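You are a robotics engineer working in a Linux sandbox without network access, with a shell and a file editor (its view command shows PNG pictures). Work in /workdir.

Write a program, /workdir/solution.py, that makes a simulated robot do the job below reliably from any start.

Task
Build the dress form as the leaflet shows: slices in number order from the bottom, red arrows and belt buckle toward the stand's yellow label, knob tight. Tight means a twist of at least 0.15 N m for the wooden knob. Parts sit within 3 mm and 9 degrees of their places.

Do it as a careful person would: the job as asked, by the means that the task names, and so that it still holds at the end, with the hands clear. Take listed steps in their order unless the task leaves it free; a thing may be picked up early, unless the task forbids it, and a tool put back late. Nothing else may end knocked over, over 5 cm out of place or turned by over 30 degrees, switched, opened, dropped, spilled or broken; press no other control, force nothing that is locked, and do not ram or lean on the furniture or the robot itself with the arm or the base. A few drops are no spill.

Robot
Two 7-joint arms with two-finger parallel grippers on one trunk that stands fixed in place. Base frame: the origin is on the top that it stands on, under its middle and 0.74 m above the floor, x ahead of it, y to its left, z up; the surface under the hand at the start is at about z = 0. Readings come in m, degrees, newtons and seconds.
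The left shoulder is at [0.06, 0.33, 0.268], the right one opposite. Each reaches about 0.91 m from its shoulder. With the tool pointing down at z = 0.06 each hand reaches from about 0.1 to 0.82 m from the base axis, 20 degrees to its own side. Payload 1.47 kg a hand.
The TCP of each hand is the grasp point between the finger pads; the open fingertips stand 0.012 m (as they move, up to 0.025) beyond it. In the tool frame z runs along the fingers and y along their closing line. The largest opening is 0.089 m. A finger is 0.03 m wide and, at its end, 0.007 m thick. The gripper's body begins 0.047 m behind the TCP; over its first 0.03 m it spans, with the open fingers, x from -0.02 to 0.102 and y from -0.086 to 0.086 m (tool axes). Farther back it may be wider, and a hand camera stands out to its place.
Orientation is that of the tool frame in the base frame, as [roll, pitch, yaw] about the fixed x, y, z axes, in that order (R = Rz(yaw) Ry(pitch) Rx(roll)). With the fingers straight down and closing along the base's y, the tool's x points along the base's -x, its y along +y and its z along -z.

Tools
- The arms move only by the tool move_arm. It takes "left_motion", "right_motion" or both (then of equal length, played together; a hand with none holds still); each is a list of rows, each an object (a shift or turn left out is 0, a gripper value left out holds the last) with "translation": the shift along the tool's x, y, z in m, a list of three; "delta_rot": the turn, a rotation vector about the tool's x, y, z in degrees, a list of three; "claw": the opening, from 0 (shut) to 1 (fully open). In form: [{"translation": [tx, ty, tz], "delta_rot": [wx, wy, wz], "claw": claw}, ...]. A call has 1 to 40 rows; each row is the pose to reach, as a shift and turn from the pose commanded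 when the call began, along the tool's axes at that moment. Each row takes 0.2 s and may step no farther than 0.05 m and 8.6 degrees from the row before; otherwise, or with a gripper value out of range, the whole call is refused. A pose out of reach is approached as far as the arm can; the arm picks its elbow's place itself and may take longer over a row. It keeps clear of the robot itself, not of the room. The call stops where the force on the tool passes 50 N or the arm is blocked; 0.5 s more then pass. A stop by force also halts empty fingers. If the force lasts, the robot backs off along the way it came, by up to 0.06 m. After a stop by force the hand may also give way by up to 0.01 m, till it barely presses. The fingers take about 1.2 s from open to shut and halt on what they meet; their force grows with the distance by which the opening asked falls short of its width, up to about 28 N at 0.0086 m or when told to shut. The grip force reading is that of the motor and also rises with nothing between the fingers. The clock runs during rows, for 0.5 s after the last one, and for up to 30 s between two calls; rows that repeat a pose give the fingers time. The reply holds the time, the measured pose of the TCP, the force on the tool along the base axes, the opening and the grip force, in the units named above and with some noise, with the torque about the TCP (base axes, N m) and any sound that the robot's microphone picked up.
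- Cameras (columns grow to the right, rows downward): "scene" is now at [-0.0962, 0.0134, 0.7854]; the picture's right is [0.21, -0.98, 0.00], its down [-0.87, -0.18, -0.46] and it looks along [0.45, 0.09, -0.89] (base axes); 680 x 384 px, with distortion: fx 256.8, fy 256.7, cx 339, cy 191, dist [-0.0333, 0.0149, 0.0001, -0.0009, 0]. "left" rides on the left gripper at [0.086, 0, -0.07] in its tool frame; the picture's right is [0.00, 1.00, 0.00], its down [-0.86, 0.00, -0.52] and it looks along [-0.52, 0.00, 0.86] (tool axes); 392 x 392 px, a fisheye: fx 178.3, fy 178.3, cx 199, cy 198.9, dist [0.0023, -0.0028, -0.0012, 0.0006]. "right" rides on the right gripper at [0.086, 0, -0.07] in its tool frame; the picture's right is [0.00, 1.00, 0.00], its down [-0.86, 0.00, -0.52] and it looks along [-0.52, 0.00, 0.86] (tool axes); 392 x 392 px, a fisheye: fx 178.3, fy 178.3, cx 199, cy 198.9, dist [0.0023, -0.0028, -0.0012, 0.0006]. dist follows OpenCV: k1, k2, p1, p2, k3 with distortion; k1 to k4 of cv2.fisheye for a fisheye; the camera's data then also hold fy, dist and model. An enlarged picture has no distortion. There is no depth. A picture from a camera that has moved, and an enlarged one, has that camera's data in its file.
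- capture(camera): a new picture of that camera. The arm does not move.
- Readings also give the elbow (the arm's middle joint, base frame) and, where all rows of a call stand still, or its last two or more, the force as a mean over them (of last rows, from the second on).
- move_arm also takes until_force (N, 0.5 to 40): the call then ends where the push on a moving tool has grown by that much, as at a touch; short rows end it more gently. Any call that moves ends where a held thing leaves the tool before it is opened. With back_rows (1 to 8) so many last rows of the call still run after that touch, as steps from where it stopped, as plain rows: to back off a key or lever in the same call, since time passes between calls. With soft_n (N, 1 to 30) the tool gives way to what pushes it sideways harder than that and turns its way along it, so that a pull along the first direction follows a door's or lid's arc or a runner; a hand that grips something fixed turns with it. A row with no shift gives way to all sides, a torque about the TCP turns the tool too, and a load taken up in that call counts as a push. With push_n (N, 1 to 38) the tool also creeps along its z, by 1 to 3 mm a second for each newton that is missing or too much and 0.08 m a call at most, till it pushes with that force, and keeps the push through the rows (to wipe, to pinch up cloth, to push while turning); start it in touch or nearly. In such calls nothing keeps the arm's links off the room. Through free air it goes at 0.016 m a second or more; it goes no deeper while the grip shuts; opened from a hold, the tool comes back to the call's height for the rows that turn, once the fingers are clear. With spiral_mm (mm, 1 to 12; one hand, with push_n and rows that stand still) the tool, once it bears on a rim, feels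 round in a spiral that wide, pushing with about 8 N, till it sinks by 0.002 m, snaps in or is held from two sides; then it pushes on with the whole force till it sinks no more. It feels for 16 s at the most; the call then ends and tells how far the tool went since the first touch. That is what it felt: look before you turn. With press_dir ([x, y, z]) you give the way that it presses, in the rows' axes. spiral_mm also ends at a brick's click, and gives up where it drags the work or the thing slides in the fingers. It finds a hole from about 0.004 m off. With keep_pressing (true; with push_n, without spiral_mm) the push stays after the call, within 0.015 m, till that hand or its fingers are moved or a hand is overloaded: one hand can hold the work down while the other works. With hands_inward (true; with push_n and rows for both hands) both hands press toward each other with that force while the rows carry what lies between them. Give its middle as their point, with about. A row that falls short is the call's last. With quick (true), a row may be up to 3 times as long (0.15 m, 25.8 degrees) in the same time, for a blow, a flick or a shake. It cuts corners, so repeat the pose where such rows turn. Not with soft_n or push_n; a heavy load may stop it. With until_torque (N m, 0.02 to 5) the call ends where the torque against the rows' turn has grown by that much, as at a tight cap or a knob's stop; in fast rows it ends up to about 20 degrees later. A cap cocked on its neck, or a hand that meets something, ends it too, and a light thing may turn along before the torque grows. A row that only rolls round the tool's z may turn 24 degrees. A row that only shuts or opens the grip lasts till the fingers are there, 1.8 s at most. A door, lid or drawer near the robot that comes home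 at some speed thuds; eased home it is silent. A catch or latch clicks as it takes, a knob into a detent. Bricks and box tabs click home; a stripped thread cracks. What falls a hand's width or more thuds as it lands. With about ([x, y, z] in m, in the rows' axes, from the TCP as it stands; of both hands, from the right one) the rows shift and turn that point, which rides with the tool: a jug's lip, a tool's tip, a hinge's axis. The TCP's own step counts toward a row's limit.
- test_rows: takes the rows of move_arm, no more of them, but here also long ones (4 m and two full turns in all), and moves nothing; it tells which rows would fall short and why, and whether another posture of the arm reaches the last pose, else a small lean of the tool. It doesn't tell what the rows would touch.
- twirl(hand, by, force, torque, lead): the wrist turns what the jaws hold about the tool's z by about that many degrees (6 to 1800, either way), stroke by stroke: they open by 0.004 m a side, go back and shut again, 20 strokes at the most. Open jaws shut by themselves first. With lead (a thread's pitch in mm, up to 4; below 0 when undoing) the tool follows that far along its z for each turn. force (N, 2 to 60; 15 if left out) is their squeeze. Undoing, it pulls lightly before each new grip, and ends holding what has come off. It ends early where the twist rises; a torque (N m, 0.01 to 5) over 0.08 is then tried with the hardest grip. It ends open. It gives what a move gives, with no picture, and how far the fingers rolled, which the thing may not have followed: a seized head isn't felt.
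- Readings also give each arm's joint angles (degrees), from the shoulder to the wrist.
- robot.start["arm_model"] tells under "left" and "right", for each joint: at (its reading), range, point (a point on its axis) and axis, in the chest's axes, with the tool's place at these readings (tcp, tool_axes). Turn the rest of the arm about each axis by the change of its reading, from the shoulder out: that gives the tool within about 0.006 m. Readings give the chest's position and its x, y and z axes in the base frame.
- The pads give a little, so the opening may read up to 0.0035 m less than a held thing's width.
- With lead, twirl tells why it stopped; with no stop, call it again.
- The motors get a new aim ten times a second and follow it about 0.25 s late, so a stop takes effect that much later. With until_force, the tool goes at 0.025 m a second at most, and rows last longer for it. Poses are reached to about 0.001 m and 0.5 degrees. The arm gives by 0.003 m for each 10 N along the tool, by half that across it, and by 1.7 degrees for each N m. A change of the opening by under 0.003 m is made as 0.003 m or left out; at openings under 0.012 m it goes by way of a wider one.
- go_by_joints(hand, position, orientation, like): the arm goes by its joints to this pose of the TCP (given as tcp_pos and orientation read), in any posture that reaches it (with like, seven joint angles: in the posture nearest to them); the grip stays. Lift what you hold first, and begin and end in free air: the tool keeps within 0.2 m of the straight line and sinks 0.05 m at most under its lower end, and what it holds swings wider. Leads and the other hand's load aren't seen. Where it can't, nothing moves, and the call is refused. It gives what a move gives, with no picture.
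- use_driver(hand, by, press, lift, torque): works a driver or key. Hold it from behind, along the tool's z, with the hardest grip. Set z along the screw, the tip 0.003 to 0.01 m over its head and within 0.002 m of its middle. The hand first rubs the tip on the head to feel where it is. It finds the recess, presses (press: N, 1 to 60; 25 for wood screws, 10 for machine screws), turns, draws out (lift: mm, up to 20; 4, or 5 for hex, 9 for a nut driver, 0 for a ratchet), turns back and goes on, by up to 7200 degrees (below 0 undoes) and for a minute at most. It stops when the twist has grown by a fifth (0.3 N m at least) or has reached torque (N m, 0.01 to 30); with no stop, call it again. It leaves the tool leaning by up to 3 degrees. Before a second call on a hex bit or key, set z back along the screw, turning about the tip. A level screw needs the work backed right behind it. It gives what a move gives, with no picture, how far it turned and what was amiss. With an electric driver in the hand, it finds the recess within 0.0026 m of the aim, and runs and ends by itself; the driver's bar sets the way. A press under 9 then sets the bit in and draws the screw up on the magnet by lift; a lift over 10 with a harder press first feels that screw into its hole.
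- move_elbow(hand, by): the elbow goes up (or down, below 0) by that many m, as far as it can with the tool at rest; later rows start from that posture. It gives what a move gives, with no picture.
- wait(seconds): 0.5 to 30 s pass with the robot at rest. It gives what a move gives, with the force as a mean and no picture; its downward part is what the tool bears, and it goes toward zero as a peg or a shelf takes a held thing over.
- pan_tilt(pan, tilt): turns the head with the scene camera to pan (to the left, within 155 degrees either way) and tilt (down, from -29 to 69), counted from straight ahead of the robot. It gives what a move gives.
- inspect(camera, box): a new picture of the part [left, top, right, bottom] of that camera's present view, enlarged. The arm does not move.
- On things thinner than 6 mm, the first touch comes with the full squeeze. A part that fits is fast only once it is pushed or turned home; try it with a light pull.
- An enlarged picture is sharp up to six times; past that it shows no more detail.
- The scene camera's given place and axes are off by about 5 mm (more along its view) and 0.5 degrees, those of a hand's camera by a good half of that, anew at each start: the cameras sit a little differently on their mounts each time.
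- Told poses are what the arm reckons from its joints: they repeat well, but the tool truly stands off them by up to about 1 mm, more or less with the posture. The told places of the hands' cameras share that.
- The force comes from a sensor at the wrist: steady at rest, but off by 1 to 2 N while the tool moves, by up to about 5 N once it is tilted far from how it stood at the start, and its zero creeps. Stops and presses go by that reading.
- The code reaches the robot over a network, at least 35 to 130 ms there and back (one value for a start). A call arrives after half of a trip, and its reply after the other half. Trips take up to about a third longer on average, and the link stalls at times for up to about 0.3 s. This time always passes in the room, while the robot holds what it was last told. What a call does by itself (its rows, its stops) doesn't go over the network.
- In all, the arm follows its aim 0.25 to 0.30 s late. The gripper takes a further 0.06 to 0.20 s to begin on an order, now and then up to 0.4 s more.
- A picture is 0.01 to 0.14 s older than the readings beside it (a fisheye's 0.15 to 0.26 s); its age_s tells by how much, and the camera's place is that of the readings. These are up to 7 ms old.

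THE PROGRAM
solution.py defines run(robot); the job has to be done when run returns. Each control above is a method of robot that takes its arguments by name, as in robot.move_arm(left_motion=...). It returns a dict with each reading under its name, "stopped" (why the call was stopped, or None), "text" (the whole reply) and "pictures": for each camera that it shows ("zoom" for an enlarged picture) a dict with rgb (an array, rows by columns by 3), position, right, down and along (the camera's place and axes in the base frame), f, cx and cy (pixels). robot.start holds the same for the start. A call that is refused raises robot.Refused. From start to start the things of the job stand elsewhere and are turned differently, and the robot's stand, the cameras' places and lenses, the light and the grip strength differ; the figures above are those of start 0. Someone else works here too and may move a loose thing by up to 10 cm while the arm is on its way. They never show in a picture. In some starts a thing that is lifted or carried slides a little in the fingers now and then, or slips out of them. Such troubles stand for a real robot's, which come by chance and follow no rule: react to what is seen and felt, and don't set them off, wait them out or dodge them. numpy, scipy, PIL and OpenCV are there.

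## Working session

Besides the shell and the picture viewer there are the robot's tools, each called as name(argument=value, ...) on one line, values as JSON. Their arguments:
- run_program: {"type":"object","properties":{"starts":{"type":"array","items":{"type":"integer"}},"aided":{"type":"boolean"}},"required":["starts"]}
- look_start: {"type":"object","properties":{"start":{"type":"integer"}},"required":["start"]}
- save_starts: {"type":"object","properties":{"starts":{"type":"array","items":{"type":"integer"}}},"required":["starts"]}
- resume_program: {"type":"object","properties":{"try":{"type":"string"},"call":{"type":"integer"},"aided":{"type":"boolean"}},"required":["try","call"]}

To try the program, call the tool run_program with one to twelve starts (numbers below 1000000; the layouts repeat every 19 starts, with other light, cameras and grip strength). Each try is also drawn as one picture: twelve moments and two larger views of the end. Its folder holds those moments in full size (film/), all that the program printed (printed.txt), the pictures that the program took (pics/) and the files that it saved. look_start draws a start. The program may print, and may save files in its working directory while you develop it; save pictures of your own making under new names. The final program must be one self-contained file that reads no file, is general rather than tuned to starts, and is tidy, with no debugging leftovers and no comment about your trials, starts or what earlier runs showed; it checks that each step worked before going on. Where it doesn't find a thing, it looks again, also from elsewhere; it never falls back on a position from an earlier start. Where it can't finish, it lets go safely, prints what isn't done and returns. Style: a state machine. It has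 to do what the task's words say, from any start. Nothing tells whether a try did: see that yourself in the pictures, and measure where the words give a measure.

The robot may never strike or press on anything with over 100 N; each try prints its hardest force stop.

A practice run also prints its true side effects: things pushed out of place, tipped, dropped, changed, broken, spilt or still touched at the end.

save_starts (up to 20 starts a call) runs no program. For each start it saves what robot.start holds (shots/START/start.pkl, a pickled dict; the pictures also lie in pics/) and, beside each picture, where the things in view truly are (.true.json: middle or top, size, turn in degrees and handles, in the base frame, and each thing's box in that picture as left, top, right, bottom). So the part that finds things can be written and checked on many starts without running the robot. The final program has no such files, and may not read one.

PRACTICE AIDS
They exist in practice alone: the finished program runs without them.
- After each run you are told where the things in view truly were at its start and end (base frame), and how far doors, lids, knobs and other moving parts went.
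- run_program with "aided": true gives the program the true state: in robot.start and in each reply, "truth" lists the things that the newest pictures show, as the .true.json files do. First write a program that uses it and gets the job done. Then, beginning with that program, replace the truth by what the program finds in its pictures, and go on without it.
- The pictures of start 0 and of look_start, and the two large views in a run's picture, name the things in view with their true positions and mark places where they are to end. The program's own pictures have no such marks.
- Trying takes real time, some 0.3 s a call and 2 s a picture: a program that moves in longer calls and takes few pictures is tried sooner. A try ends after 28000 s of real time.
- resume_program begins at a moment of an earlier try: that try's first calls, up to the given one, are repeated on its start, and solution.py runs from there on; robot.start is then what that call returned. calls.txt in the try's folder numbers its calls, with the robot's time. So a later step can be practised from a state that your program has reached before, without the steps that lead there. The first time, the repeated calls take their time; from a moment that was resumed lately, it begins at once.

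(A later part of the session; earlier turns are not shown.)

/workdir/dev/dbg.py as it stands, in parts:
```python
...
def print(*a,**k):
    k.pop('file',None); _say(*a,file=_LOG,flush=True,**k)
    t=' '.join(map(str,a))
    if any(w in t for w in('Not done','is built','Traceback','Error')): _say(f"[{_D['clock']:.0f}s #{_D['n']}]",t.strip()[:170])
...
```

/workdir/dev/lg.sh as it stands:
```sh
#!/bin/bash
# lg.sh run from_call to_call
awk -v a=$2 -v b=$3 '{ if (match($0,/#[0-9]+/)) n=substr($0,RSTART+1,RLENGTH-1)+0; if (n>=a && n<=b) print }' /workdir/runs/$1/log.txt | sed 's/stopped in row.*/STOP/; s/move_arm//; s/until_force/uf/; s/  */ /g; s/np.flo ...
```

```bash
cd /workdir; grep -v 'move_arm\|go_by' runs/024_start6/log.txt | sed 's/  */ /g' | cut -c1-150 | head -50; ls runs/024_start14 runs/024_start14/film; grep -c . runs/024_start14/calls.txt;  dev/lg.sh 024_start14 60 69
```

```text
[0s #0] survey slice 1 a0
 #6 find_sheet board q0.75 [293. 80.5 0. ] y-90.1 t0.0 moved [-10.5 8. 0. ] [ 0. 0. -0.1] 
 #6 find_sheet leaflet q0.79 [473.1 63.6 -0. ] y-89.1 t0.0 moved [-3.6 5.2 -0. ] [0. 0. 0.9] 
 slice 3 q0.79 [ 296.9 -151.9 5.5] y-85.5 t0.0 ERR [ 0.9 8.3 -0.5] y-0 t0
 slice 1 q0.85 [295.7 -46.7 5.8] y-81.9 t0.0 ERR [-0.3 8.6 -0.2] y-1 t0
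 slice 4 q0.87 [178.7 284.3 5.5] y-70.8 t0.0 ERR [-1.4 9. -0.5] y1 t0
 choker q0.88 [157.4 3.8 5.5] y0.0 t0.0 ERR [ 0.4 7.8 -1. ] y-0 t0
 slice 10 q0.86 [295.2 204.3 5.5] y-96.6 t0.0 ERR [-0.8 9.3 -0.5] y0 t0
 belt q0.87 [156.5 98.4 5.5] y102.1 t0.0 ERR [-1.5 8.4 -0.5] y0 t0
 slice 8 q0.90 [295. 310.1 5.5] y-83.3 t0.0 ERR [-0.9 9.7 -0.5] y2 t0
 slice 5 q0.92 [ 97.1 -82.7 4.8] y113.6 t0.0 ERR [-1.9 8.3 4.8] y-0 t0
 slice 6 q0.93 [159.7 188.5 5.5] y95.1 t0.0 ERR [-1.3 8.6 -0.5] y1 t0
 slice 9 q0.93 [391.5 -46.3 5.5] y-72.6 t0.0 ERR [ 0.6 9.1 -0.5] y-1 t0
 slice 2 q0.94 [390.6 204.8 5.5] y-102.6 t0.0 ERR [ 0. 10.3 -0.5] y1 t0
 neck q0.97 [359.6 417.6 5.5] y141.8 t0.0 ERR [-1.4 10.6 -0.5] y-1 t0
 slice 7 q0.97 [ 384.3 -173.5 5.5] y1.6 t0.0 ERR [ 0.4 8.5 -0.5] y1 t0
 knob q0.97 [ 290.6 -260.6 5.5] y-0.1 t0.0 ERR [ 0.6 8.4 -1. ] y-0 t0
 stand [284.7 78.5 6. ] y-89.0 t0.0 missing []
[12s #15] calibrate slice 1 a0
 #19 observe False q0.89 [358.6 293.8 5.5] y-86.7 t0.0 ERR [-37.4 3.5 -0.5] y0 t0
 TROUBLE slice 8 is not where it was 
 at [291. 278. 73.9] y-89.7 t155.0 [ 12.1 -20.4 18.7 165.6 -20.6 48.3 134.6]
[21s #19] recover slice 1 a1
[25s #23] calibrate slice 1 a1
 #25 observe True q0.91 [394.4 290.5 5.5] y-86.5 t0.0 ERR [-1.6 0.3 -0.5] y1 t0
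 #27 observe True q0.90 [394.1 291.6 5.5] y-86.5 t0.0 ERR [-1.9 1.4 -0.5] y1 t0
 #29 observe True q0.92 [396.7 292.7 5.5] y-86.6 t0.0 ERR [ 0.7 2.4 -0.5] y0 t0
 #33 observe True q0.91 [398.7 290.9 5.8] y-86.8 t0.0 ERR [ 2.7 0.7 -0.2] y0 t0
 #33 calibrate slice 8 q0.84 [395.9 291. 6. ] y-86.6 t0.8 moved [-0.2 -2.8 0. ] [-0.7 -0.4 0.3] ERR [0. 0.8 0.1] y0 t0
 correction [ 1.5 -0.7 -2.1]
[42s #33] locate_post slice 1 a1
 #39 measure_stand stand q0.56 [286.7 70. 6. ] y-89.6 t0.0 moved [ 8.5 1.9 -0. ] [ 0. 0. -0.7] ERR [ 0.7 0. -0. ] y0 t0
 #39 measure_stand label q0.79 [286.3 68.8 5.7] y-90.1 t0.0 moved [ 1.2 -0.3 -0.3] [-0. 0. -0.4] 
[54s #39] calibrate slice 1 a1
 #43 observe True q0.91 [388.1 -56. 9.2] y-72.0 t0.0 ERR [-2.8 -0.6 3.2] y0 t0
 #47 observe True q0.91 [387.6 -52.6 8.4] y-70.9 t0.0 ERR [-3.3 2.7 2.4] y1 t0
 #49 observe True q0.93 [393.1 -54.6 9.1] y-71.7 t0.0 ERR [2.2 0.8 3.1] y0 t0
 #51 observe True q0.94 [391.7 -57.9 8.9] y-71.7 t0.0 ERR [ 0.8 -2.6 2.9] y0 t0
 #51 calibrate slice 9 q0.97 [390.5 -55.5 6.7] y-72.0 t0.4 moved [-2.6 -0.3 0.7] [ 0.4 -0.1 -0.3] ERR [-0.4 -0.2 0.7] y0 t0
 correction [-1.9 0.2 2.8]
[82s #51] locate_post slice 1 a1
 #57 measure_stand stand q0.54 [285.5 69.7 6. ] y-89.8 t0.0 moved [ 0.4 -1.2 0. ] [-0. -0. 0.3] ERR [-0.5 -0.3 -0. ] y0 t0
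 #57 measure_stand label q0.79 [284.9 68.6 6.3] y-89.9 t0.0 moved [ 1.1 -0.6 0.3] [-0. -0. -0.2] 
[96s #57] inspect slice 1 a1
 #61 observe True q0.60 [394.6 291.9 23.5] y0.0 t180.0 ERR [ 94.6 346.8 -0.5] y81 t0
[106s #61] plan slice 1 a1
[106s #61] nudge slice 1 a1
 TROUBLE there is no room to take slice 1 
 at [395.5 281.8 81.7] y-180.0 t175.1 [ 71.5 -14.5 -65.2 149.8 -18.5 42.9 21.9]
[106s #61] recover slice 1 a2
runs/024_start14:
calls.txt
film
film.png
first.pkl
log.txt
pics
printed.txt
solution.py
state_15.pkl

runs/024_start14/film:
00_0s.png
01_20s.png
02_40s.png
03_63s.png
04_82s.png
05_100s.png
06_153s.png
07_166s.png
08_184s.png
09_203s.png
10_222s.png
11_242s.png
168
 #60 observe True q0.84 [ 346.1 -103.4 6.7] y-81.2 t0.0 ERR [0.1 1.9 0.7] y-0 t0
 final [ 346.1 -103.4 6.7] y-81.2 t0.0 q0.83 ERR [0.1 1.9 0.7] y-0 t0
[110s #60] pick slice 1 a0
 #62 right {'uf': 8} F[0.1, -0.2, 0.5] T[0.0, 0.03, 0.03] w0.0729 
 #63 right {'uf': 6} F[-0.9, -0.6, 2.2] T[-0.03, -0.05, -0.01] w0.0729 STOP
 TROUBLE the hand met something on its way to slice 1 
 at [ 349.9 -111.8 47.6] y98.6 t145.1 [ 57.2 2.4 -32.7 152.9 70.6 37.1 43.3]
[117s #63] recover slice 1 a1
[121s #67] inspect slice 1 a1
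 #69 observe True q0.83 [ 376.5 -108.7 6.4] y-83.3 t0.0 ERR [0.5 1.6 0.4] y-0 t0
[153s #69] plan slice 1 a1
[153s #69] nudge slice 1 a1
 TROUBLE there is no room to take slice 1 
 at [ 380.5 -115.5 87.6] y87.5 t175.2 [ 43.3 -3.3 -11. 147.6 6.2 33.2 117.3]
[153s #69] recover slice 1 a2
```

```bash
cd /workdir; python - <<'E'
import cv2,glob,numpy as np
ims=[]
for s in (14,0,12,3,9,11,8,1,5):
    f=sorted(glob.glob(f'runs/024_start{s}/film/*.png'))[-1]
    im=cv2.imread(f); print(s,f,im.shape)
E
ls runs/024_start14/pics | tail -20
```

```text
14 runs/024_start14/film/11_242s.png (400, 640, 3)
0 runs/024_start0/film/11_481s.png (400, 640, 3)
12 runs/024_start12/film/11_743s.png (400, 640, 3)
3 runs/024_start3/film/11_1317s.png (400, 640, 3)
9 runs/024_start9/film/11_420s.png (400, 640, 3)
11 runs/024_start11/film/11_360s.png (400, 640, 3)
8 runs/024_start8/film/11_689s.png (400, 640, 3)
1 runs/024_start1/film/11_485s.png (400, 640, 3)
5 runs/024_start5/film/11_521s.png (400, 640, 3)
163_zoom.json
163_zoom.png
165_zoom.json
165_zoom.png
166_scene.json
166_scene.png
170_zoom.json
170_zoom.png
172_zoom.json
172_zoom.png
173_scene.json
173_scene.png
177_zoom.json
177_zoom.png
179_zoom.json
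179_zoom.png
180_scene.json
180_scene.png
184_zoom.json
184_zoom.png
```

View /workdir/runs/024_start14/film.png

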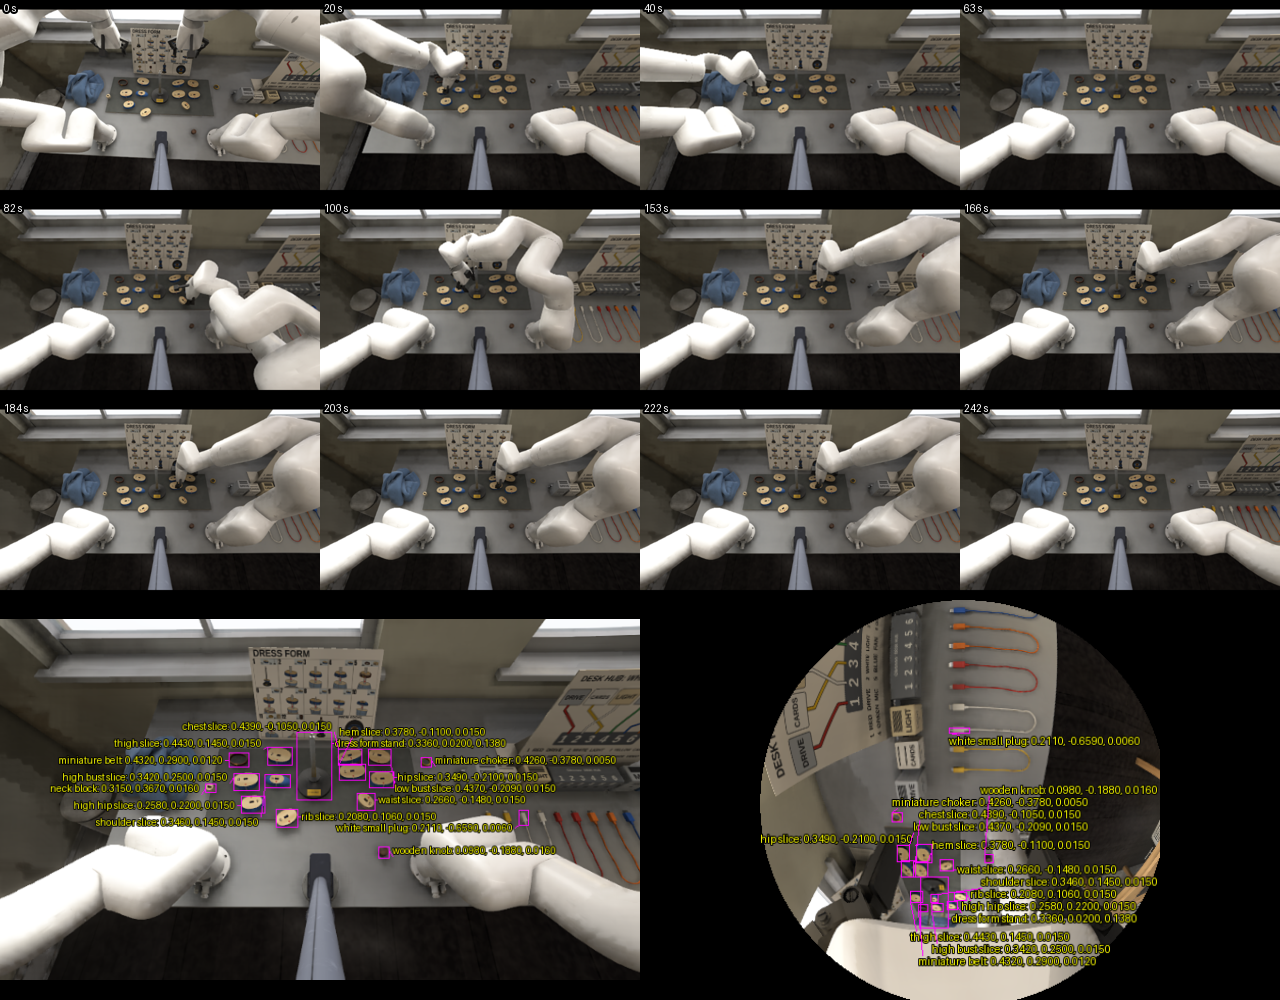

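```bash
cd /workdir; for s in 0 12 3 9 11 8 1 5; do echo == $s; n=$(grep -n DROP runs/024_start$s/log.txt | tail -1 | cut -d: -f1); grep -c DROP runs/024_start$s/log.txt; tail -n +$n runs/024_start$s/log.txt | grep -v '^     [a-z]' | sed 's/  */ /g; s/stopped in row.*/STOP/' | cut -c1-140 | head -14; done
```

```text
== 0
2
 DROP rise slice 3 [ 289.6 -114.6 353.7] y-81.4 t11.3 -> ([0.188, -0.336, 0.009], 0)
 TROUBLE on purpose 
 at [ 299.3 -123.8 380.2] y127.5 t137.8 [-33.7 -40.1 27.3 128.5 53.7 110.8 78.8]
[342s #188] recover slice 3 a1
[351s #192] survey slice 3 a1
[355s #204] search slice 3 a1
[375s #214] inspect slice 3 a1
 #218 observe True q0.79 [ 188.8 -339.3 -0. ] y-10.5 t0.0 ERR [ 1.4 -0.4 -0. ] y1 t0
[382s #218] plan slice 3 a1
[382s #218] nudge slice 3 a1
 TROUBLE there is no room to take slice 3 
 at [ 211.4 -323.3 70.8] y-150.4 t155.0 [ 69.1 -51.3 -64.1 166.7 -45.4 81. 21.1]
[382s #218] recover slice 3 a2
[386s #222] inspect slice 3 a2
== 12
3
 DROP rise slice 4 [215.7 78.5 351.6] y162.0 t11.2 -> ([0.431, 0.195, 0.015], 180)
 TROUBLE on purpose 
 at [228.9 77.1 380. ] y-173.4 t137.8 [ 45.8 -6.4 -7.8 102.6 22.6 119.4 22.2]
[541s #319] recover slice 4 a1
[550s #323] survey slice 4 a1
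[553s #335] inspect slice 4 a1
 #337 observe True q0.75 [431.9 192.8 24.3] y0.0 t180.0 ERR [ 0.8 -0.2 0.3] y177 t180
[560s #337] plan slice 4 a1
 grip left lean 38 head -177
[560s #337] hover slice 4 a1
 #341 observe True q0.75 [431.7 193.2 25.3] y0.0 t180.0 ERR [0.6 0.2 1.3] y177 t180
 final [432. 193.3 24.8] y0.0 t180.0 q0.75 ERR [0.9 0.3 0.8] y177 t180
[571s #341] pick slice 4 a1
 #343 move_arm left {'until_force': 8} F[0.2, -0.2, -0.1] T[0.02, 0.01, 0.0] w0.0676 
== 3
5
 DROP mid slice 9 [ 432.1 -202.8 174.2] y-66.0 t7.1 -> ([0.504, -0.188, 0.024], 103)
 TROUBLE on purpose 
 at [ 435.4 -206.4 203.2] y140.5 t150.0 [ 50. -1.3 -45.6 123.5 25. 75.7 62. ]
[1150s #673] recover slice 9 a1
[1159s #677] survey slice 9 a1
[1164s #690] search slice 9 a1
[1238s #726] inspect slice 9 a1
 #728 observe True q0.57 [ 494.2 -189.6 24.1] y91.5 t95.5 ERR [-1.1 -0.9 -2.8] y174 t103
[1241s #728] plan slice 9 a1
[1241s #728] nudge slice 9 a1
 TROUBLE there is no room to take slice 9 
 at [ 497.6 -197.8 96.4] y30.2 t175.1 [ 37.3 6.9 -20.8 134.4 6.3 34.5 161.5]
[1241s #728] recover slice 9 a2
[1244s #732] inspect slice 9 a2
== 9
2
 DROP post slice 2 [341.6 -73.3 300.9] y-90.0 t0.3 -> ([0.507, -0.034, 0.026], 42)
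 TROUBLE on purpose 
 at [344. -64.6 328.7] y-89.3 t142.1 [ 55.5 -18.3 -8.8 130.7 33.4 43.3 116.6]
[295s #190] recover slice 2 a1
[304s #194] check slice 2 a1
 #195 find_on_post slice 2 q0.12 [335.8 -81.2 73.9] y-91.2 t0.0 moved [-0.1 -0.3 -0.1] [ 0. -0. -1.4] ERR [-168.7 -47.2 56.9] y-1 t42
 #196 find_on_post slice 2 q0.03 [336.7 -82.3 255.1] y-90.0 t0.0 moved [1. 0.6 1.1] [-0. 0. -0.1] ERR [-167.8 -48.3 238.1] y0 t42
 #200 find_on_post slice 2 q0.06 [336.8 -81.3 75.4] y-88.7 t0.0 moved [-0. 0.7 1.4] [ 0. -0. 1.1] ERR [-167.7 -47.2 58.4] y1 t42
 #201 find_on_post slice 2 q0.00 [336.1 -81.3 254. ] y-89.8 t0.0 moved [0. 0. 0.] [ 0. 0. -0.] ERR [-168.4 -47.3 237. ] y0 t42
 #203 find_on_post slice 2 q0.19 [335.7 -81.9 73.3] y-89.7 t0.0 moved [ 0.6 -0.4 -0.7] [ 0. -0. 0.1] ERR [-168.8 -47.8 56.3] y0 t42
 #204 find_on_post slice 2 q0.00 [336.1 -81.3 254. ] y-89.8 t0.0 moved [0. 0. 0.] [ 0. 0. -0.] ERR [-168.4 -47.3 237. ] y0 t42
 TROUBLE slice 2 is not on the stand 
 at [399.9 -82.1 230.2] y177.8 t175.1 [ 98.3 25.6 -60. 96.2 25.9 75.9 32.6]
[321s #205] recover slice 2 a2
== 11
2
 DROP mid slice 2 [368.3 47.6 217.3] y-104.8 t6.5 -> ([0.458, 0.03, 0.025], 142)
 TROUBLE on purpose 
 at [370.8 53.5 245.4] y-93.6 t147.5 [ 52.9 -20.3 -22.8 139.8 29.6 50.6 87.3]
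[248s #142] recover slice 2 a2
[257s #146] survey slice 2 a2
[262s #159] inspect slice 2 a2
 #162 observe True q0.75 [452.9 29.6 35. ] y-74.9 t143.0 ERR [-1.7 0.4 1.4] y14 t142
[273s #162] plan slice 2 a2
[273s #162] nudge slice 2 a2
 TROUBLE there is no room to take slice 2 
 at [455.4 30.6 85.2] y-4.6 t175.0 [ 37.5 14.4 0.4 125.8 -5.2 35.9 -138. ]
[273s #162] recover slice 2 a3
[278s #166] inspect slice 2 a3
 #168 observe True q0.75 [452.8 29.7 34.9] y-74.2 t143.5 ERR [-1.9 0.5 1.2] y15 t142
== 8
1
 DROP rise slice 1 [ 343.3 -166.5 349.7] y-77.4 t11.4 -> ([0.359, -0.171, 0.033], 78)
 TROUBLE on purpose 
 at [ 345.7 -169.3 379.8] y100.4 t156.4 [ 53. -38. -27.5 125.6 6. 81.6 106.4]
[124s #67] recover slice 1 a1
[133s #71] survey slice 1 a1
[136s #83] search slice 1 a1
[248s #136] check slice 1 a4
 #137 find_on_post slice 1 q0.00 [336.1 -78.9 56. ] y-90.3 t0.0 moved [ 0. -0. -0.] [0. 0. 0.] ERR [-20.9 92.1 32. ] y2 t78
 #138 find_on_post slice 1 q0.00 [336.1 -78.9 254. ] y-90.3 t0.0 moved [ 0. -0. 0.] [0. 0. 0.] ERR [-20.9 92.1 230. ] y2 t78
 #142 find_on_post slice 1 q0.02 [335.5 -79.1 56.2] y-88.8 t0.0 moved [ 0.2 -0.6 0.2] [ 0. -0. 1.5] ERR [-21.5 92. 32.2] y3 t78
 #143 find_on_post slice 1 q0.00 [336.1 -78.9 254. ] y-90.3 t0.0 moved [ 0. -0. 0.] [0. 0. 0.] ERR [-20.9 92.1 230. ] y2 t78
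 #145 find_on_post slice 1 q0.02 [336. -78.8 55.8] y-90.7 t0.0 moved [-0.1 -0.1 -0.2] [ 0. 0. -0.4] ERR [-21. 92.2 31.8] y1 t78
 #146 find_on_post slice 1 q0.00 [336.1 -78.9 254. ] y-90.3 t0.0 moved [ 0. -0. 0.] [0. 0. 0.] ERR [-20.9 92.1 230. ] y2 t78
 TROUBLE slice 1 is not on the stand 
== 1
2
 DROP rise slice 3 [ 343.6 -201.3 353. ] y-91.6 t7.6 -> None
 TROUBLE on purpose 
 at [ 349. -213.1 380.8] y102.2 t136.4 [ 0.8 -34. -8. 131.5 38.4 91. 85.5]
[300s #172] recover slice 3 a1
[309s #176] survey slice 3 a1
[312s #188] search slice 3 a1
[336s #199] inspect slice 3 a1
 #203 observe True q0.75 [ 172.2 -332.3 17.7] y0.0 t180.0 ERR [ 5.5 4.1 -30.3] y117 t101
[343s #203] plan slice 3 a1
[343s #203] nudge slice 3 a1
 TROUBLE there is no room to take slice 3 
 at [ 197.2 -333.3 73. ] y-179.2 t155.0 [ 56.7 -59.7 -67.4 167.8 -44.5 83.8 39.6]
[343s #203] recover slice 3 a2
[347s #207] inspect slice 3 a2
== 5
3
 DROP rise slice 3 [ 343.1 -221.9 354.1] y-100.4 t9.0 -> ([0.17, -0.373, 0.009], 0)
 TROUBLE on purpose 
 at [ 345.4 -235.5 380.5] y88.1 t133.6 [ 29.2 -49.8 -29.6 139.8 23.5 75. 104.3]
[302s #179] recover slice 3 a1
[311s #183] survey slice 3 a1
[315s #195] search slice 3 a1
[340s #206] inspect slice 3 a1
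 #210 observe True q0.77 [ 167.4 -373.2 0.1] y-88.0 t0.0 ERR [ 0.4 -0.1 0.1] y1 t0
[347s #210] plan slice 3 a1
[347s #210] nudge slice 3 a1
 #215 move_arm right {'until_force': 6} F[0.1, -0.5, -0.7] T[0.07, 0.07, -0.05] w0.0 
 #216 move_arm right {'until_force': 4} F[0.6, 0.2, -0.2] T[-0.02, 0.07, 0.02] w0.0 
[371s #219] inspect slice 3 a2
 #223 observe True q0.78 [ 154.1 -410.4 -0.3] y-89.0 t0.0 ERR [ 0.1 0.7 -0.3] y-0 t0
```

```bash
cd /workdir; python - <<'E'
import cv2,glob,numpy as np
ims=[]
for s in (0,12,3,9,11,8):
    f=sorted(glob.glob(f'runs/024_start{s}/pics/*_zoom.png'))[-3]
    im=cv2.resize(cv2.imread(f),(400,400)); cv2.putText(im,str(s),(5,25),0,0.8,(0,255,255),2); ims.append(im)
cv2.imwrite('view/a.png',np.vstack([np.hstack(ims[:3]),np.hstack(ims[3:])]))
E
```

```text
(no output)
```

View /workdir/view/a.png

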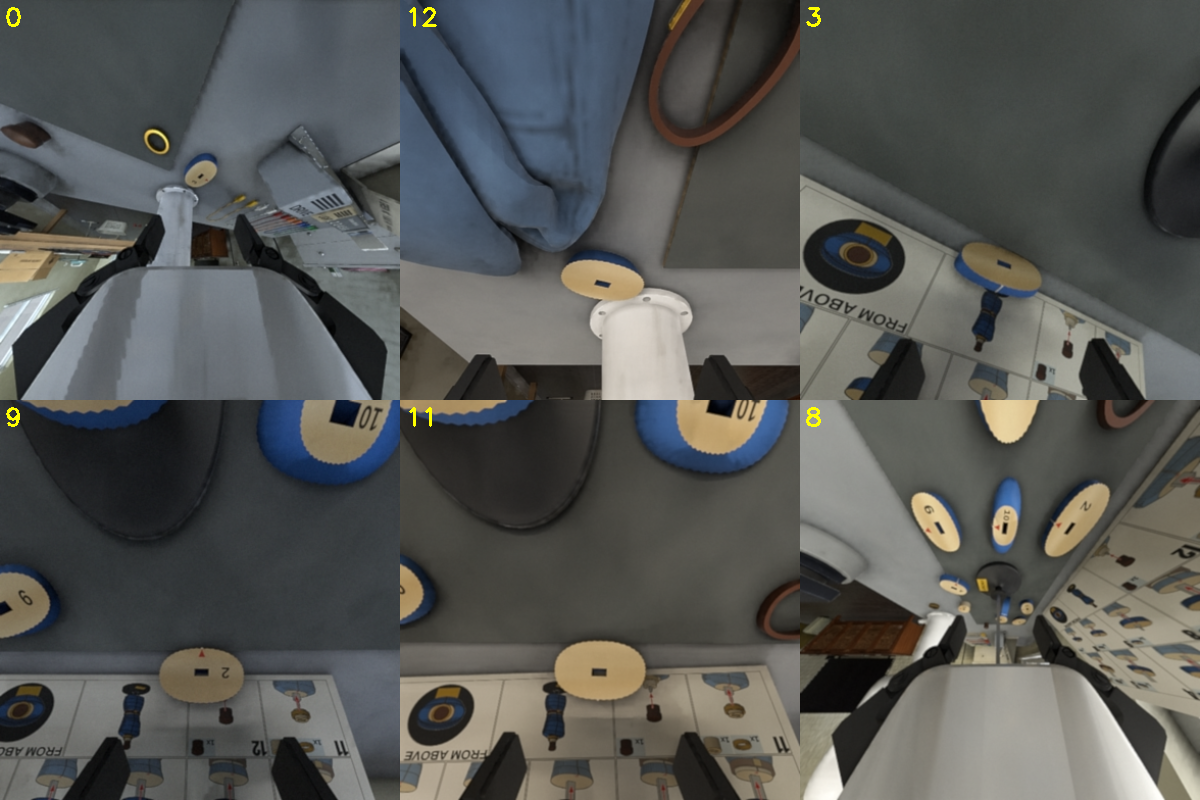

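```bash
cd /workdir; cat build.py; ls dev; ls runs/024_start9/*.pkl runs/024_start3/*.pkl runs/024_start11/*.pkl runs/024_start0/*.pkl; head -5 runs/024_start9/calls.txt; sed -n 200,225p runs/024_start9/calls.txt; dev/lg.sh 024_start9 204 235
```

```text
"""build.py final | dev [state.pkl [experiment.py]]"""
import sys,os,pickle,zlib,base64,glob
src=''.join(open(f).read() for f in sorted(glob.glob('/workdir/src/*.py')))
if sys.argv[1]!='final':
    resume=None
    if len(sys.argv)>2:
        d=pickle.load(open(sys.argv[2],'rb')); s=int(os.path.dirname(sys.argv[2]).split('start')[1])
        first=pickle.load(open(os.path.dirname(sys.argv[2])+'/first.pkl','rb'))
        resume=base64.b64encode(zlib.compress(pickle.dumps((first,d)))).decode(); print('resume at call',d['n'],d['next'])
    states='after observe survey calibrate locate_post search inspect lost plan nudge hover pick carry_to_post align thread feel lower release check check_knob tighten set_down recover back_off finish turn_over'
    src+=f"\n\nRESUME={resume!r}\nVERBOSE={int(os.environ.get('V',0))}\nSAVE=True\nQUICK={int(os.environ.get('Q',0))}\nSTATES={states!r}\n"+open('/workdir/dev/dbg.py').read()
    if len(sys.argv)>3: src+=open(sys.argv[3]).read()
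open('/workdir/solution.py','w').write(src)
compile(src,'solution.py','exec'); print(src.count('\n'),'lines')
b1.py
col.py
corr.pkl
dbg.py
e1.py
e2.py
e3.py
e4.py
e5.py
e6.py
ed.py
fp.py
g1.py
k1.py
k2.py
kin0.py
lg.sh
lib0.py
m1.py
mos.py
off.py
ov.py
p1.py
p2.py
p3.py
p4.py
pics.py
poses.pkl
prof.py
q1.py
q2.py
q3.py
r1.py
r2.py
r3.py
r4.py
r5.py
r6.py
r7.py
r8.py
show.py
st.py
v1.py
v2.py
v3.py
v4.py
v5.py
v6.py
v7.py
v8.py
vlib.py
x_belt.py
x_drop.py
x_flip.py
x_knob.py
x_neck.py
runs/024_start0/first.pkl
runs/024_start0/state_110.pkl
runs/024_start0/state_122.pkl
runs/024_start0/state_131.pkl
runs/024_start0/state_15.pkl
runs/024_start0/state_164.pkl
runs/024_start0/state_173.pkl
runs/024_start0/state_174.pkl
runs/024_start0/state_204.pkl
runs/024_start0/state_67.pkl
runs/024_start0/state_78.pkl
runs/024_start0/state_79.pkl
runs/024_start11/first.pkl
runs/024_start11/state_106.pkl
runs/024_start11/state_116.pkl
runs/024_start11/state_117.pkl
runs/024_start11/state_15.pkl
runs/024_start11/state_159.pkl
runs/024_start11/state_89.pkl
runs/024_start3/first.pkl
runs/024_start3/state_15.pkl
runs/024_start3/state_193.pkl
runs/024_start3/state_202.pkl
runs/024_start3/state_216.pkl
runs/024_start3/state_229.pkl
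runs/024_start3/state_247.pkl
runs/024_start3/state_256.pkl
runs/024_start3/state_257.pkl
runs/024_start3/state_292.pkl
runs/024_start3/state_317.pkl
runs/024_start3/state_326.pkl
runs/024_start3/state_327.pkl
runs/024_start3/state_343.pkl
runs/024_start3/state_352.pkl
runs/024_start3/state_353.pkl
runs/024_start3/state_365.pkl
runs/024_start3/state_374.pkl
runs/024_start3/state_375.pkl
runs/024_start3/state_385.pkl
runs/024_start3/state_394.pkl
runs/024_start3/state_410.pkl
runs/024_start3/state_419.pkl
runs/024_start3/state_437.pkl
runs/024_start3/state_449.pkl
runs/024_start3/state_450.pkl
runs/024_start3/state_490.pkl
runs/024_start3/state_504.pkl
runs/024_start3/state_513.pkl
runs/024_start3/state_514.pkl
runs/024_start3/state_524.pkl
runs/024_start3/state_531.pkl
runs/024_start3/state_566.pkl
runs/024_start3/state_576.pkl
runs/024_start3/state_577.pkl
runs/024_start3/state_591.pkl
runs/024_start3/state_604.pkl
runs/024_start3/state_605.pkl
runs/024_start3/state_636.pkl
runs/024_start3/state_650.pkl
runs/024_start3/state_659.pkl
runs/024_start3/state_660.pkl
runs/024_start3/state_690.pkl
runs/024_start3/state_85.pkl
runs/024_start9/first.pkl
runs/024_start9/state_111.pkl
runs/024_start9/state_127.pkl
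runs/024_start9/state_146.pkl
runs/024_start9/state_15.pkl
runs/024_start9/state_163.pkl
runs/024_start9/state_173.pkl
runs/024_start9/state_174.pkl
runs/024_start9/state_221.pkl
runs/024_start9/state_81.pkl
1 1.1 s move_arm
2 2.4 s move_arm
3 7.1 s go_by_joints
4 11.7 s go_by_joints
5 12.8 s pan_tilt
200 302.2 s move_arm
201 303.9 s move_arm
202 304.0 s inspect
203 304.1 s inspect
204 305.1 s move_arm
205 310.2 s go_by_joints
206 312.4 s move_arm
207 312.5 s inspect
208 312.6 s inspect
209 316.6 s move_arm
210 316.7 s inspect
211 316.8 s inspect
212 320.6 s move_arm
213 320.7 s capture
214 321.5 s move_arm
215 322.5 s move_arm
216 323.8 s move_arm
217 325.0 s move_arm
218 328.1 s go_by_joints
219 329.2 s pan_tilt
220 329.3 s inspect
221 329.4 s inspect
222 329.5 s inspect
223 329.7 s inspect
224 329.8 s inspect
225 329.9 s inspect
 #204 find_on_post slice 2 q0.00 [336.1 -81.3 254. ] y-89.8 t0.0 moved [0. 0. 0.] [ 0. 0. -0.] ERR [-168.4 -47.3 237. ] y0 t42
 TROUBLE slice 2 is not on the stand 
 at [399.9 -82.1 230.2] y177.8 t175.1 [ 98.3 25.6 -60. 96.2 25.9 75.9 32.6]
[321s #205] recover slice 2 a2
[324s #208] survey slice 2 a2
 slice 3 q0.80 [ 345.3 -310.2 5.5] y-84.9 t0.0 ERR [-0.7 0.1 -0.5] y0 t0
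 choker q0.81 [ 294. -417.6 5.5] y-2.9 t0.0 ERR [-1. 0.4 -1. ] y-0 t0
 belt q0.83 [297.6 248.6 5.5] y83.0 t0.0 ERR [ 2.6 -4.4 -0.5] y-3 t0
 slice 4 q0.87 [233.8 33.6 5.5] y173.2 t0.0 ERR [ 2.5 -1.4 -0.5] y0 t0
 slice 10 q0.89 [347.7 42.2 5.5] y-100.0 t0.0 ERR [ 1.7 -2.8 -0.5] y-3 t0
 slice 8 q0.90 [348.4 146.2 5.5] y-87.0 t0.0 ERR [ 2.4 -4. -0.5] y-2 t0
 knob q0.92 [ 128.7 -225. 2. ] y0.1 t0.0 ERR [0.7 3. 1.5] y-0 t0
 slice 5 q0.91 [ 210.3 -166.6 5.5] y3.7 t0.0 ERR [ 1.3 0.4 -0.5] y-0 t0
 slice 6 q0.92 [235.3 -64.5 5.5] y-88.8 t0.0 ERR [ 2.3 -0.5 -0.5] y0 t0
 slice 9 q0.93 [ 440. -206.5 5.5] y-72.0 t0.0 ERR [-0.9 -2.1 -0.5] y0 t0
 slice 7 q0.95 [ 439.8 -311. 5.5] y-103.6 t0.0 ERR [-1.1 -1.1 -0.5] y0 t0
 neck q1.00 [488.8 214.2 3.9] y106.9 t21.0 ERR [-1.6 -6.7 -0.7] y-2 t21
 slice 2 q0.96 [512.1 -38.8 6.2] y-91.8 t29.8 ERR [ 2.8 -4.6 -10.7] y-2 t42
 stand [334.8 -79.9 6. ] y-89.9 t0.0 missing []
[329s #221] inspect slice 2 a2
 #224 observe True q0.93 [510. -34.6 17.1] y-90.8 t40.5 ERR [-0.9 -0.8 -0.5] y-1 t42
[341s #224] plan slice 2 a2
[341s #224] nudge slice 2 a2
 TROUBLE there is no room to take slice 2 
 at [508.4 -38.1 82.4] y4.4 t174.9 [ 7.7 23.3 27.5 116.2 -20.6 40.3 -131.6]
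[341s #224] recover slice 2 a3
[345s #228] inspect slice 2 a3
 #230 observe True q0.94 [509.6 -34.3 17.3] y-90.8 t39.4 ERR [-1.2 -0.5 -0.2] y-1 t42
[347s #230] plan slice 2 a3
[347s #230] nudge slice 2 a3
 TROUBLE there is no room to take slice 2 
 at [503.1 -34.9 90.6] y4.5 t175.0 [ 7.3 22. 28.5 116.6 -19.9 41.2 -131.4]
[347s #230] recover slice 2 a4
[351s #234] inspect slice 2 a4
```

```bash
cd /workdir; for s in 1 5; do echo == $s; n=$(grep -n 'cannot rise' runs/024_start$s/log.txt | head -1 | cut -d: -f1); sed -n "$((n-12)),$((n+6))p" runs/024_start$s/log.txt | sed 's/  */ /g; s/stopped in row.*/STOP/' | cut -c1-140; done; echo == 12; dev/lg.sh 024_start12 343 400 | grep -v '^ [a-z]' | head -40
```

```text
== 1
[442s #283] plan slice 3 a11
[442s #283] nudge slice 3 a11
 TROUBLE there is no room to take slice 3 
 at [ 195.4 -329.6 70.3] y-179.2 t155.0 [ 56.4 -58.1 -67. 168.5 -43.8 81.9 39.4]
[442s #283] recover slice 3 a12
[447s #287] inspect slice 3 a12
 #289 observe True q0.75 [ 172.3 -332.2 17.5] y0.0 t180.0 ERR [ 5.7 4.2 -30.5] y117 t101
[448s #289] plan slice 3 a12
[448s #289] nudge slice 3 a12
 #295 move_arm left {'until_force': 6} F[-0.1, 0.7, -0.3] T[-0.1, 0.01, 0.04] w0.0 
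 #296 move_arm left {'until_force': 4} F[-0.2, 0.2, -0.6] T[-0.02, 0.01, 0.01] w0.0 
[473s #299] inspect slice 3 a13
 TROUBLE the left hand cannot rise 
 at [ 176.2 -311.7 321.8] y-169.9 t156.6 [ 68.9 54.3 7.5 22.7 17.8 105.3 87.9]
[476s #301] recover slice 3 a14
[479s #305] inspect slice 3 a14
 TROUBLE the left hand cannot rise 
 at [ 175.8 -305.5 336.7] y-167.8 t158.4 [ 69.1 55. 10.3 18.6 13.8 107.9 89.4]
[481s #307] recover slice 3 a15
== 5
 #248 move_arm right {'until_force': 6} F[0.0, -0.3, -0.3] T[0.02, 0.01, -0.03] w0.0 
 #249 move_arm right {'until_force': 4} F[0.2, 0.1, 0.0] T[0.0, 0.02, -0.01] w0.0 
[447s #252] inspect slice 3 a5
 #256 observe True q0.76 [ 70.7 -463.1 0.1] y-87.9 t0.0 ERR [-0.3 0.1 0.1] y-1 t0
[454s #256] plan slice 3 a5
[454s #256] nudge slice 3 a5
 #261 move_arm right {'until_force': 6} F[0.1, 0.0, -0.4] T[-0.01, 0.04, -0.01] w0.0 
 #262 move_arm right {'until_force': 4} F[0.2, -0.4, -0.2] T[0.04, 0.02, -0.05] w0.0 
 TROUBLE the right hand fell short 
 at [ 92.7 -463.6 89. ] y-0.2 t135.2 [-173.7 29.2 135.4 167.3 -38.4 83.7 175. ]
[476s #264] recover slice 3 a6
[480s #268] inspect slice 3 a6
 TROUBLE the right hand cannot rise 
 at [ 92.7 -462.8 88.9] y-0.2 t135.0 [-173.5 29. 135.3 167.3 -38.2 83.7 175.1]
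[481s #269] recover slice 3 a7
[484s #273] inspect slice 3 a7
 TROUBLE the right hand cannot rise 
 at [ 92.7 -462.8 88.9] y-0.2 t135.0 [-173.5 29. 135.3 167.3 -38.2 83.7 175.1]
[486s #274] recover slice 3 a8
== 12
 #343 left {'uf': 8} F[0.2, -0.2, -0.1] T[0.02, 0.01, 0.0] w0.0676 
 #344 left {'uf': 6} F[0.5, 0.0, 0.0] T[0.0, 0.06, -0.01] w0.0676 
[582s #347] carry_to_post slice 4 a1
[582s #347] set_down slice 4 a1
 REFUSED go_by_joints it found no way there; nothing moved
 REFUSED go_by_joints it found no way there; nothing moved
 #356 left {'uf': 4} F[0.9, -0.6, 0.0] T[-0.03, 0.02, 0.13] w0.0519 load [205.3 292.6 52.4] y-90.1 t61.9 
[606s #360] inspect slice 4 a2
 #365 observe False q0.75 [216.3 363.2 22.5] y0.0 t180.0 ERR [ 0.2 -2.3 4.5] y-75 t180
[614s #365] lost slice 4 a2
[614s #365] inspect slice 4 a3
 #369 observe True q0.75 [216.5 365.7 18.4] y0.0 t180.0 ERR [0.4 0.2 0.4] y-75 t180
[622s #369] plan slice 4 a3
[622s #369] hover slice 4 a3
 #371 observe True q0.75 [216. 365.3 18.2] y0.0 t180.0 ERR [-0. -0.2 0.2] y-75 t180
[624s #371] pick slice 4 a3
 #373 left {'uf': 8} F[0.4, 0.2, 0.4] T[0.04, 0.05, -0.02] w0.0888 
 #374 left {'uf': 6} F[1.1, 0.4, 1.6] T[0.09, 0.01, -0.04] w0.0888 
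 TROUBLE the fingers did not close on slice 4 as they should 
[633s #375] recover slice 4 a4
[639s #379] inspect slice 4 a4
 #381 observe True q0.75 [166.1 355.4 18.6] y0.0 t180.0 ERR [-42. -1.4 0.6] y-67 t180
[645s #381] plan slice 4 a4
[645s #381] nudge slice 4 a4
 #386 left {'uf': 6} F[0.2, -0.1, -0.4] T[0.0, 0.06, -0.03] w0.0 
 #387 left {'uf': 4} F[0.3, 0.0, -0.3] T[-0.01, 0.05, -0.02] w0.0 
[668s #390] inspect slice 4 a5
 #395 observe False q0.75 [149.1 377.8 18. ] y0.0 t180.0 ERR [1. 1.1 0. ] y-71 t180
[677s #395] lost slice 4 a5
[677s #395] inspect slice 4 a6
 #399 observe True q0.75 [148.8 377.6 18.3] y0.0 t180.0 ERR [0.7 0.9 0.3] y-71 t180
[684s #399] plan slice 4 a6
[684s #399] nudge slice 4 a6
 TROUBLE there is no room to take slice 4 
[684s #399] recover slice 4 a7
```

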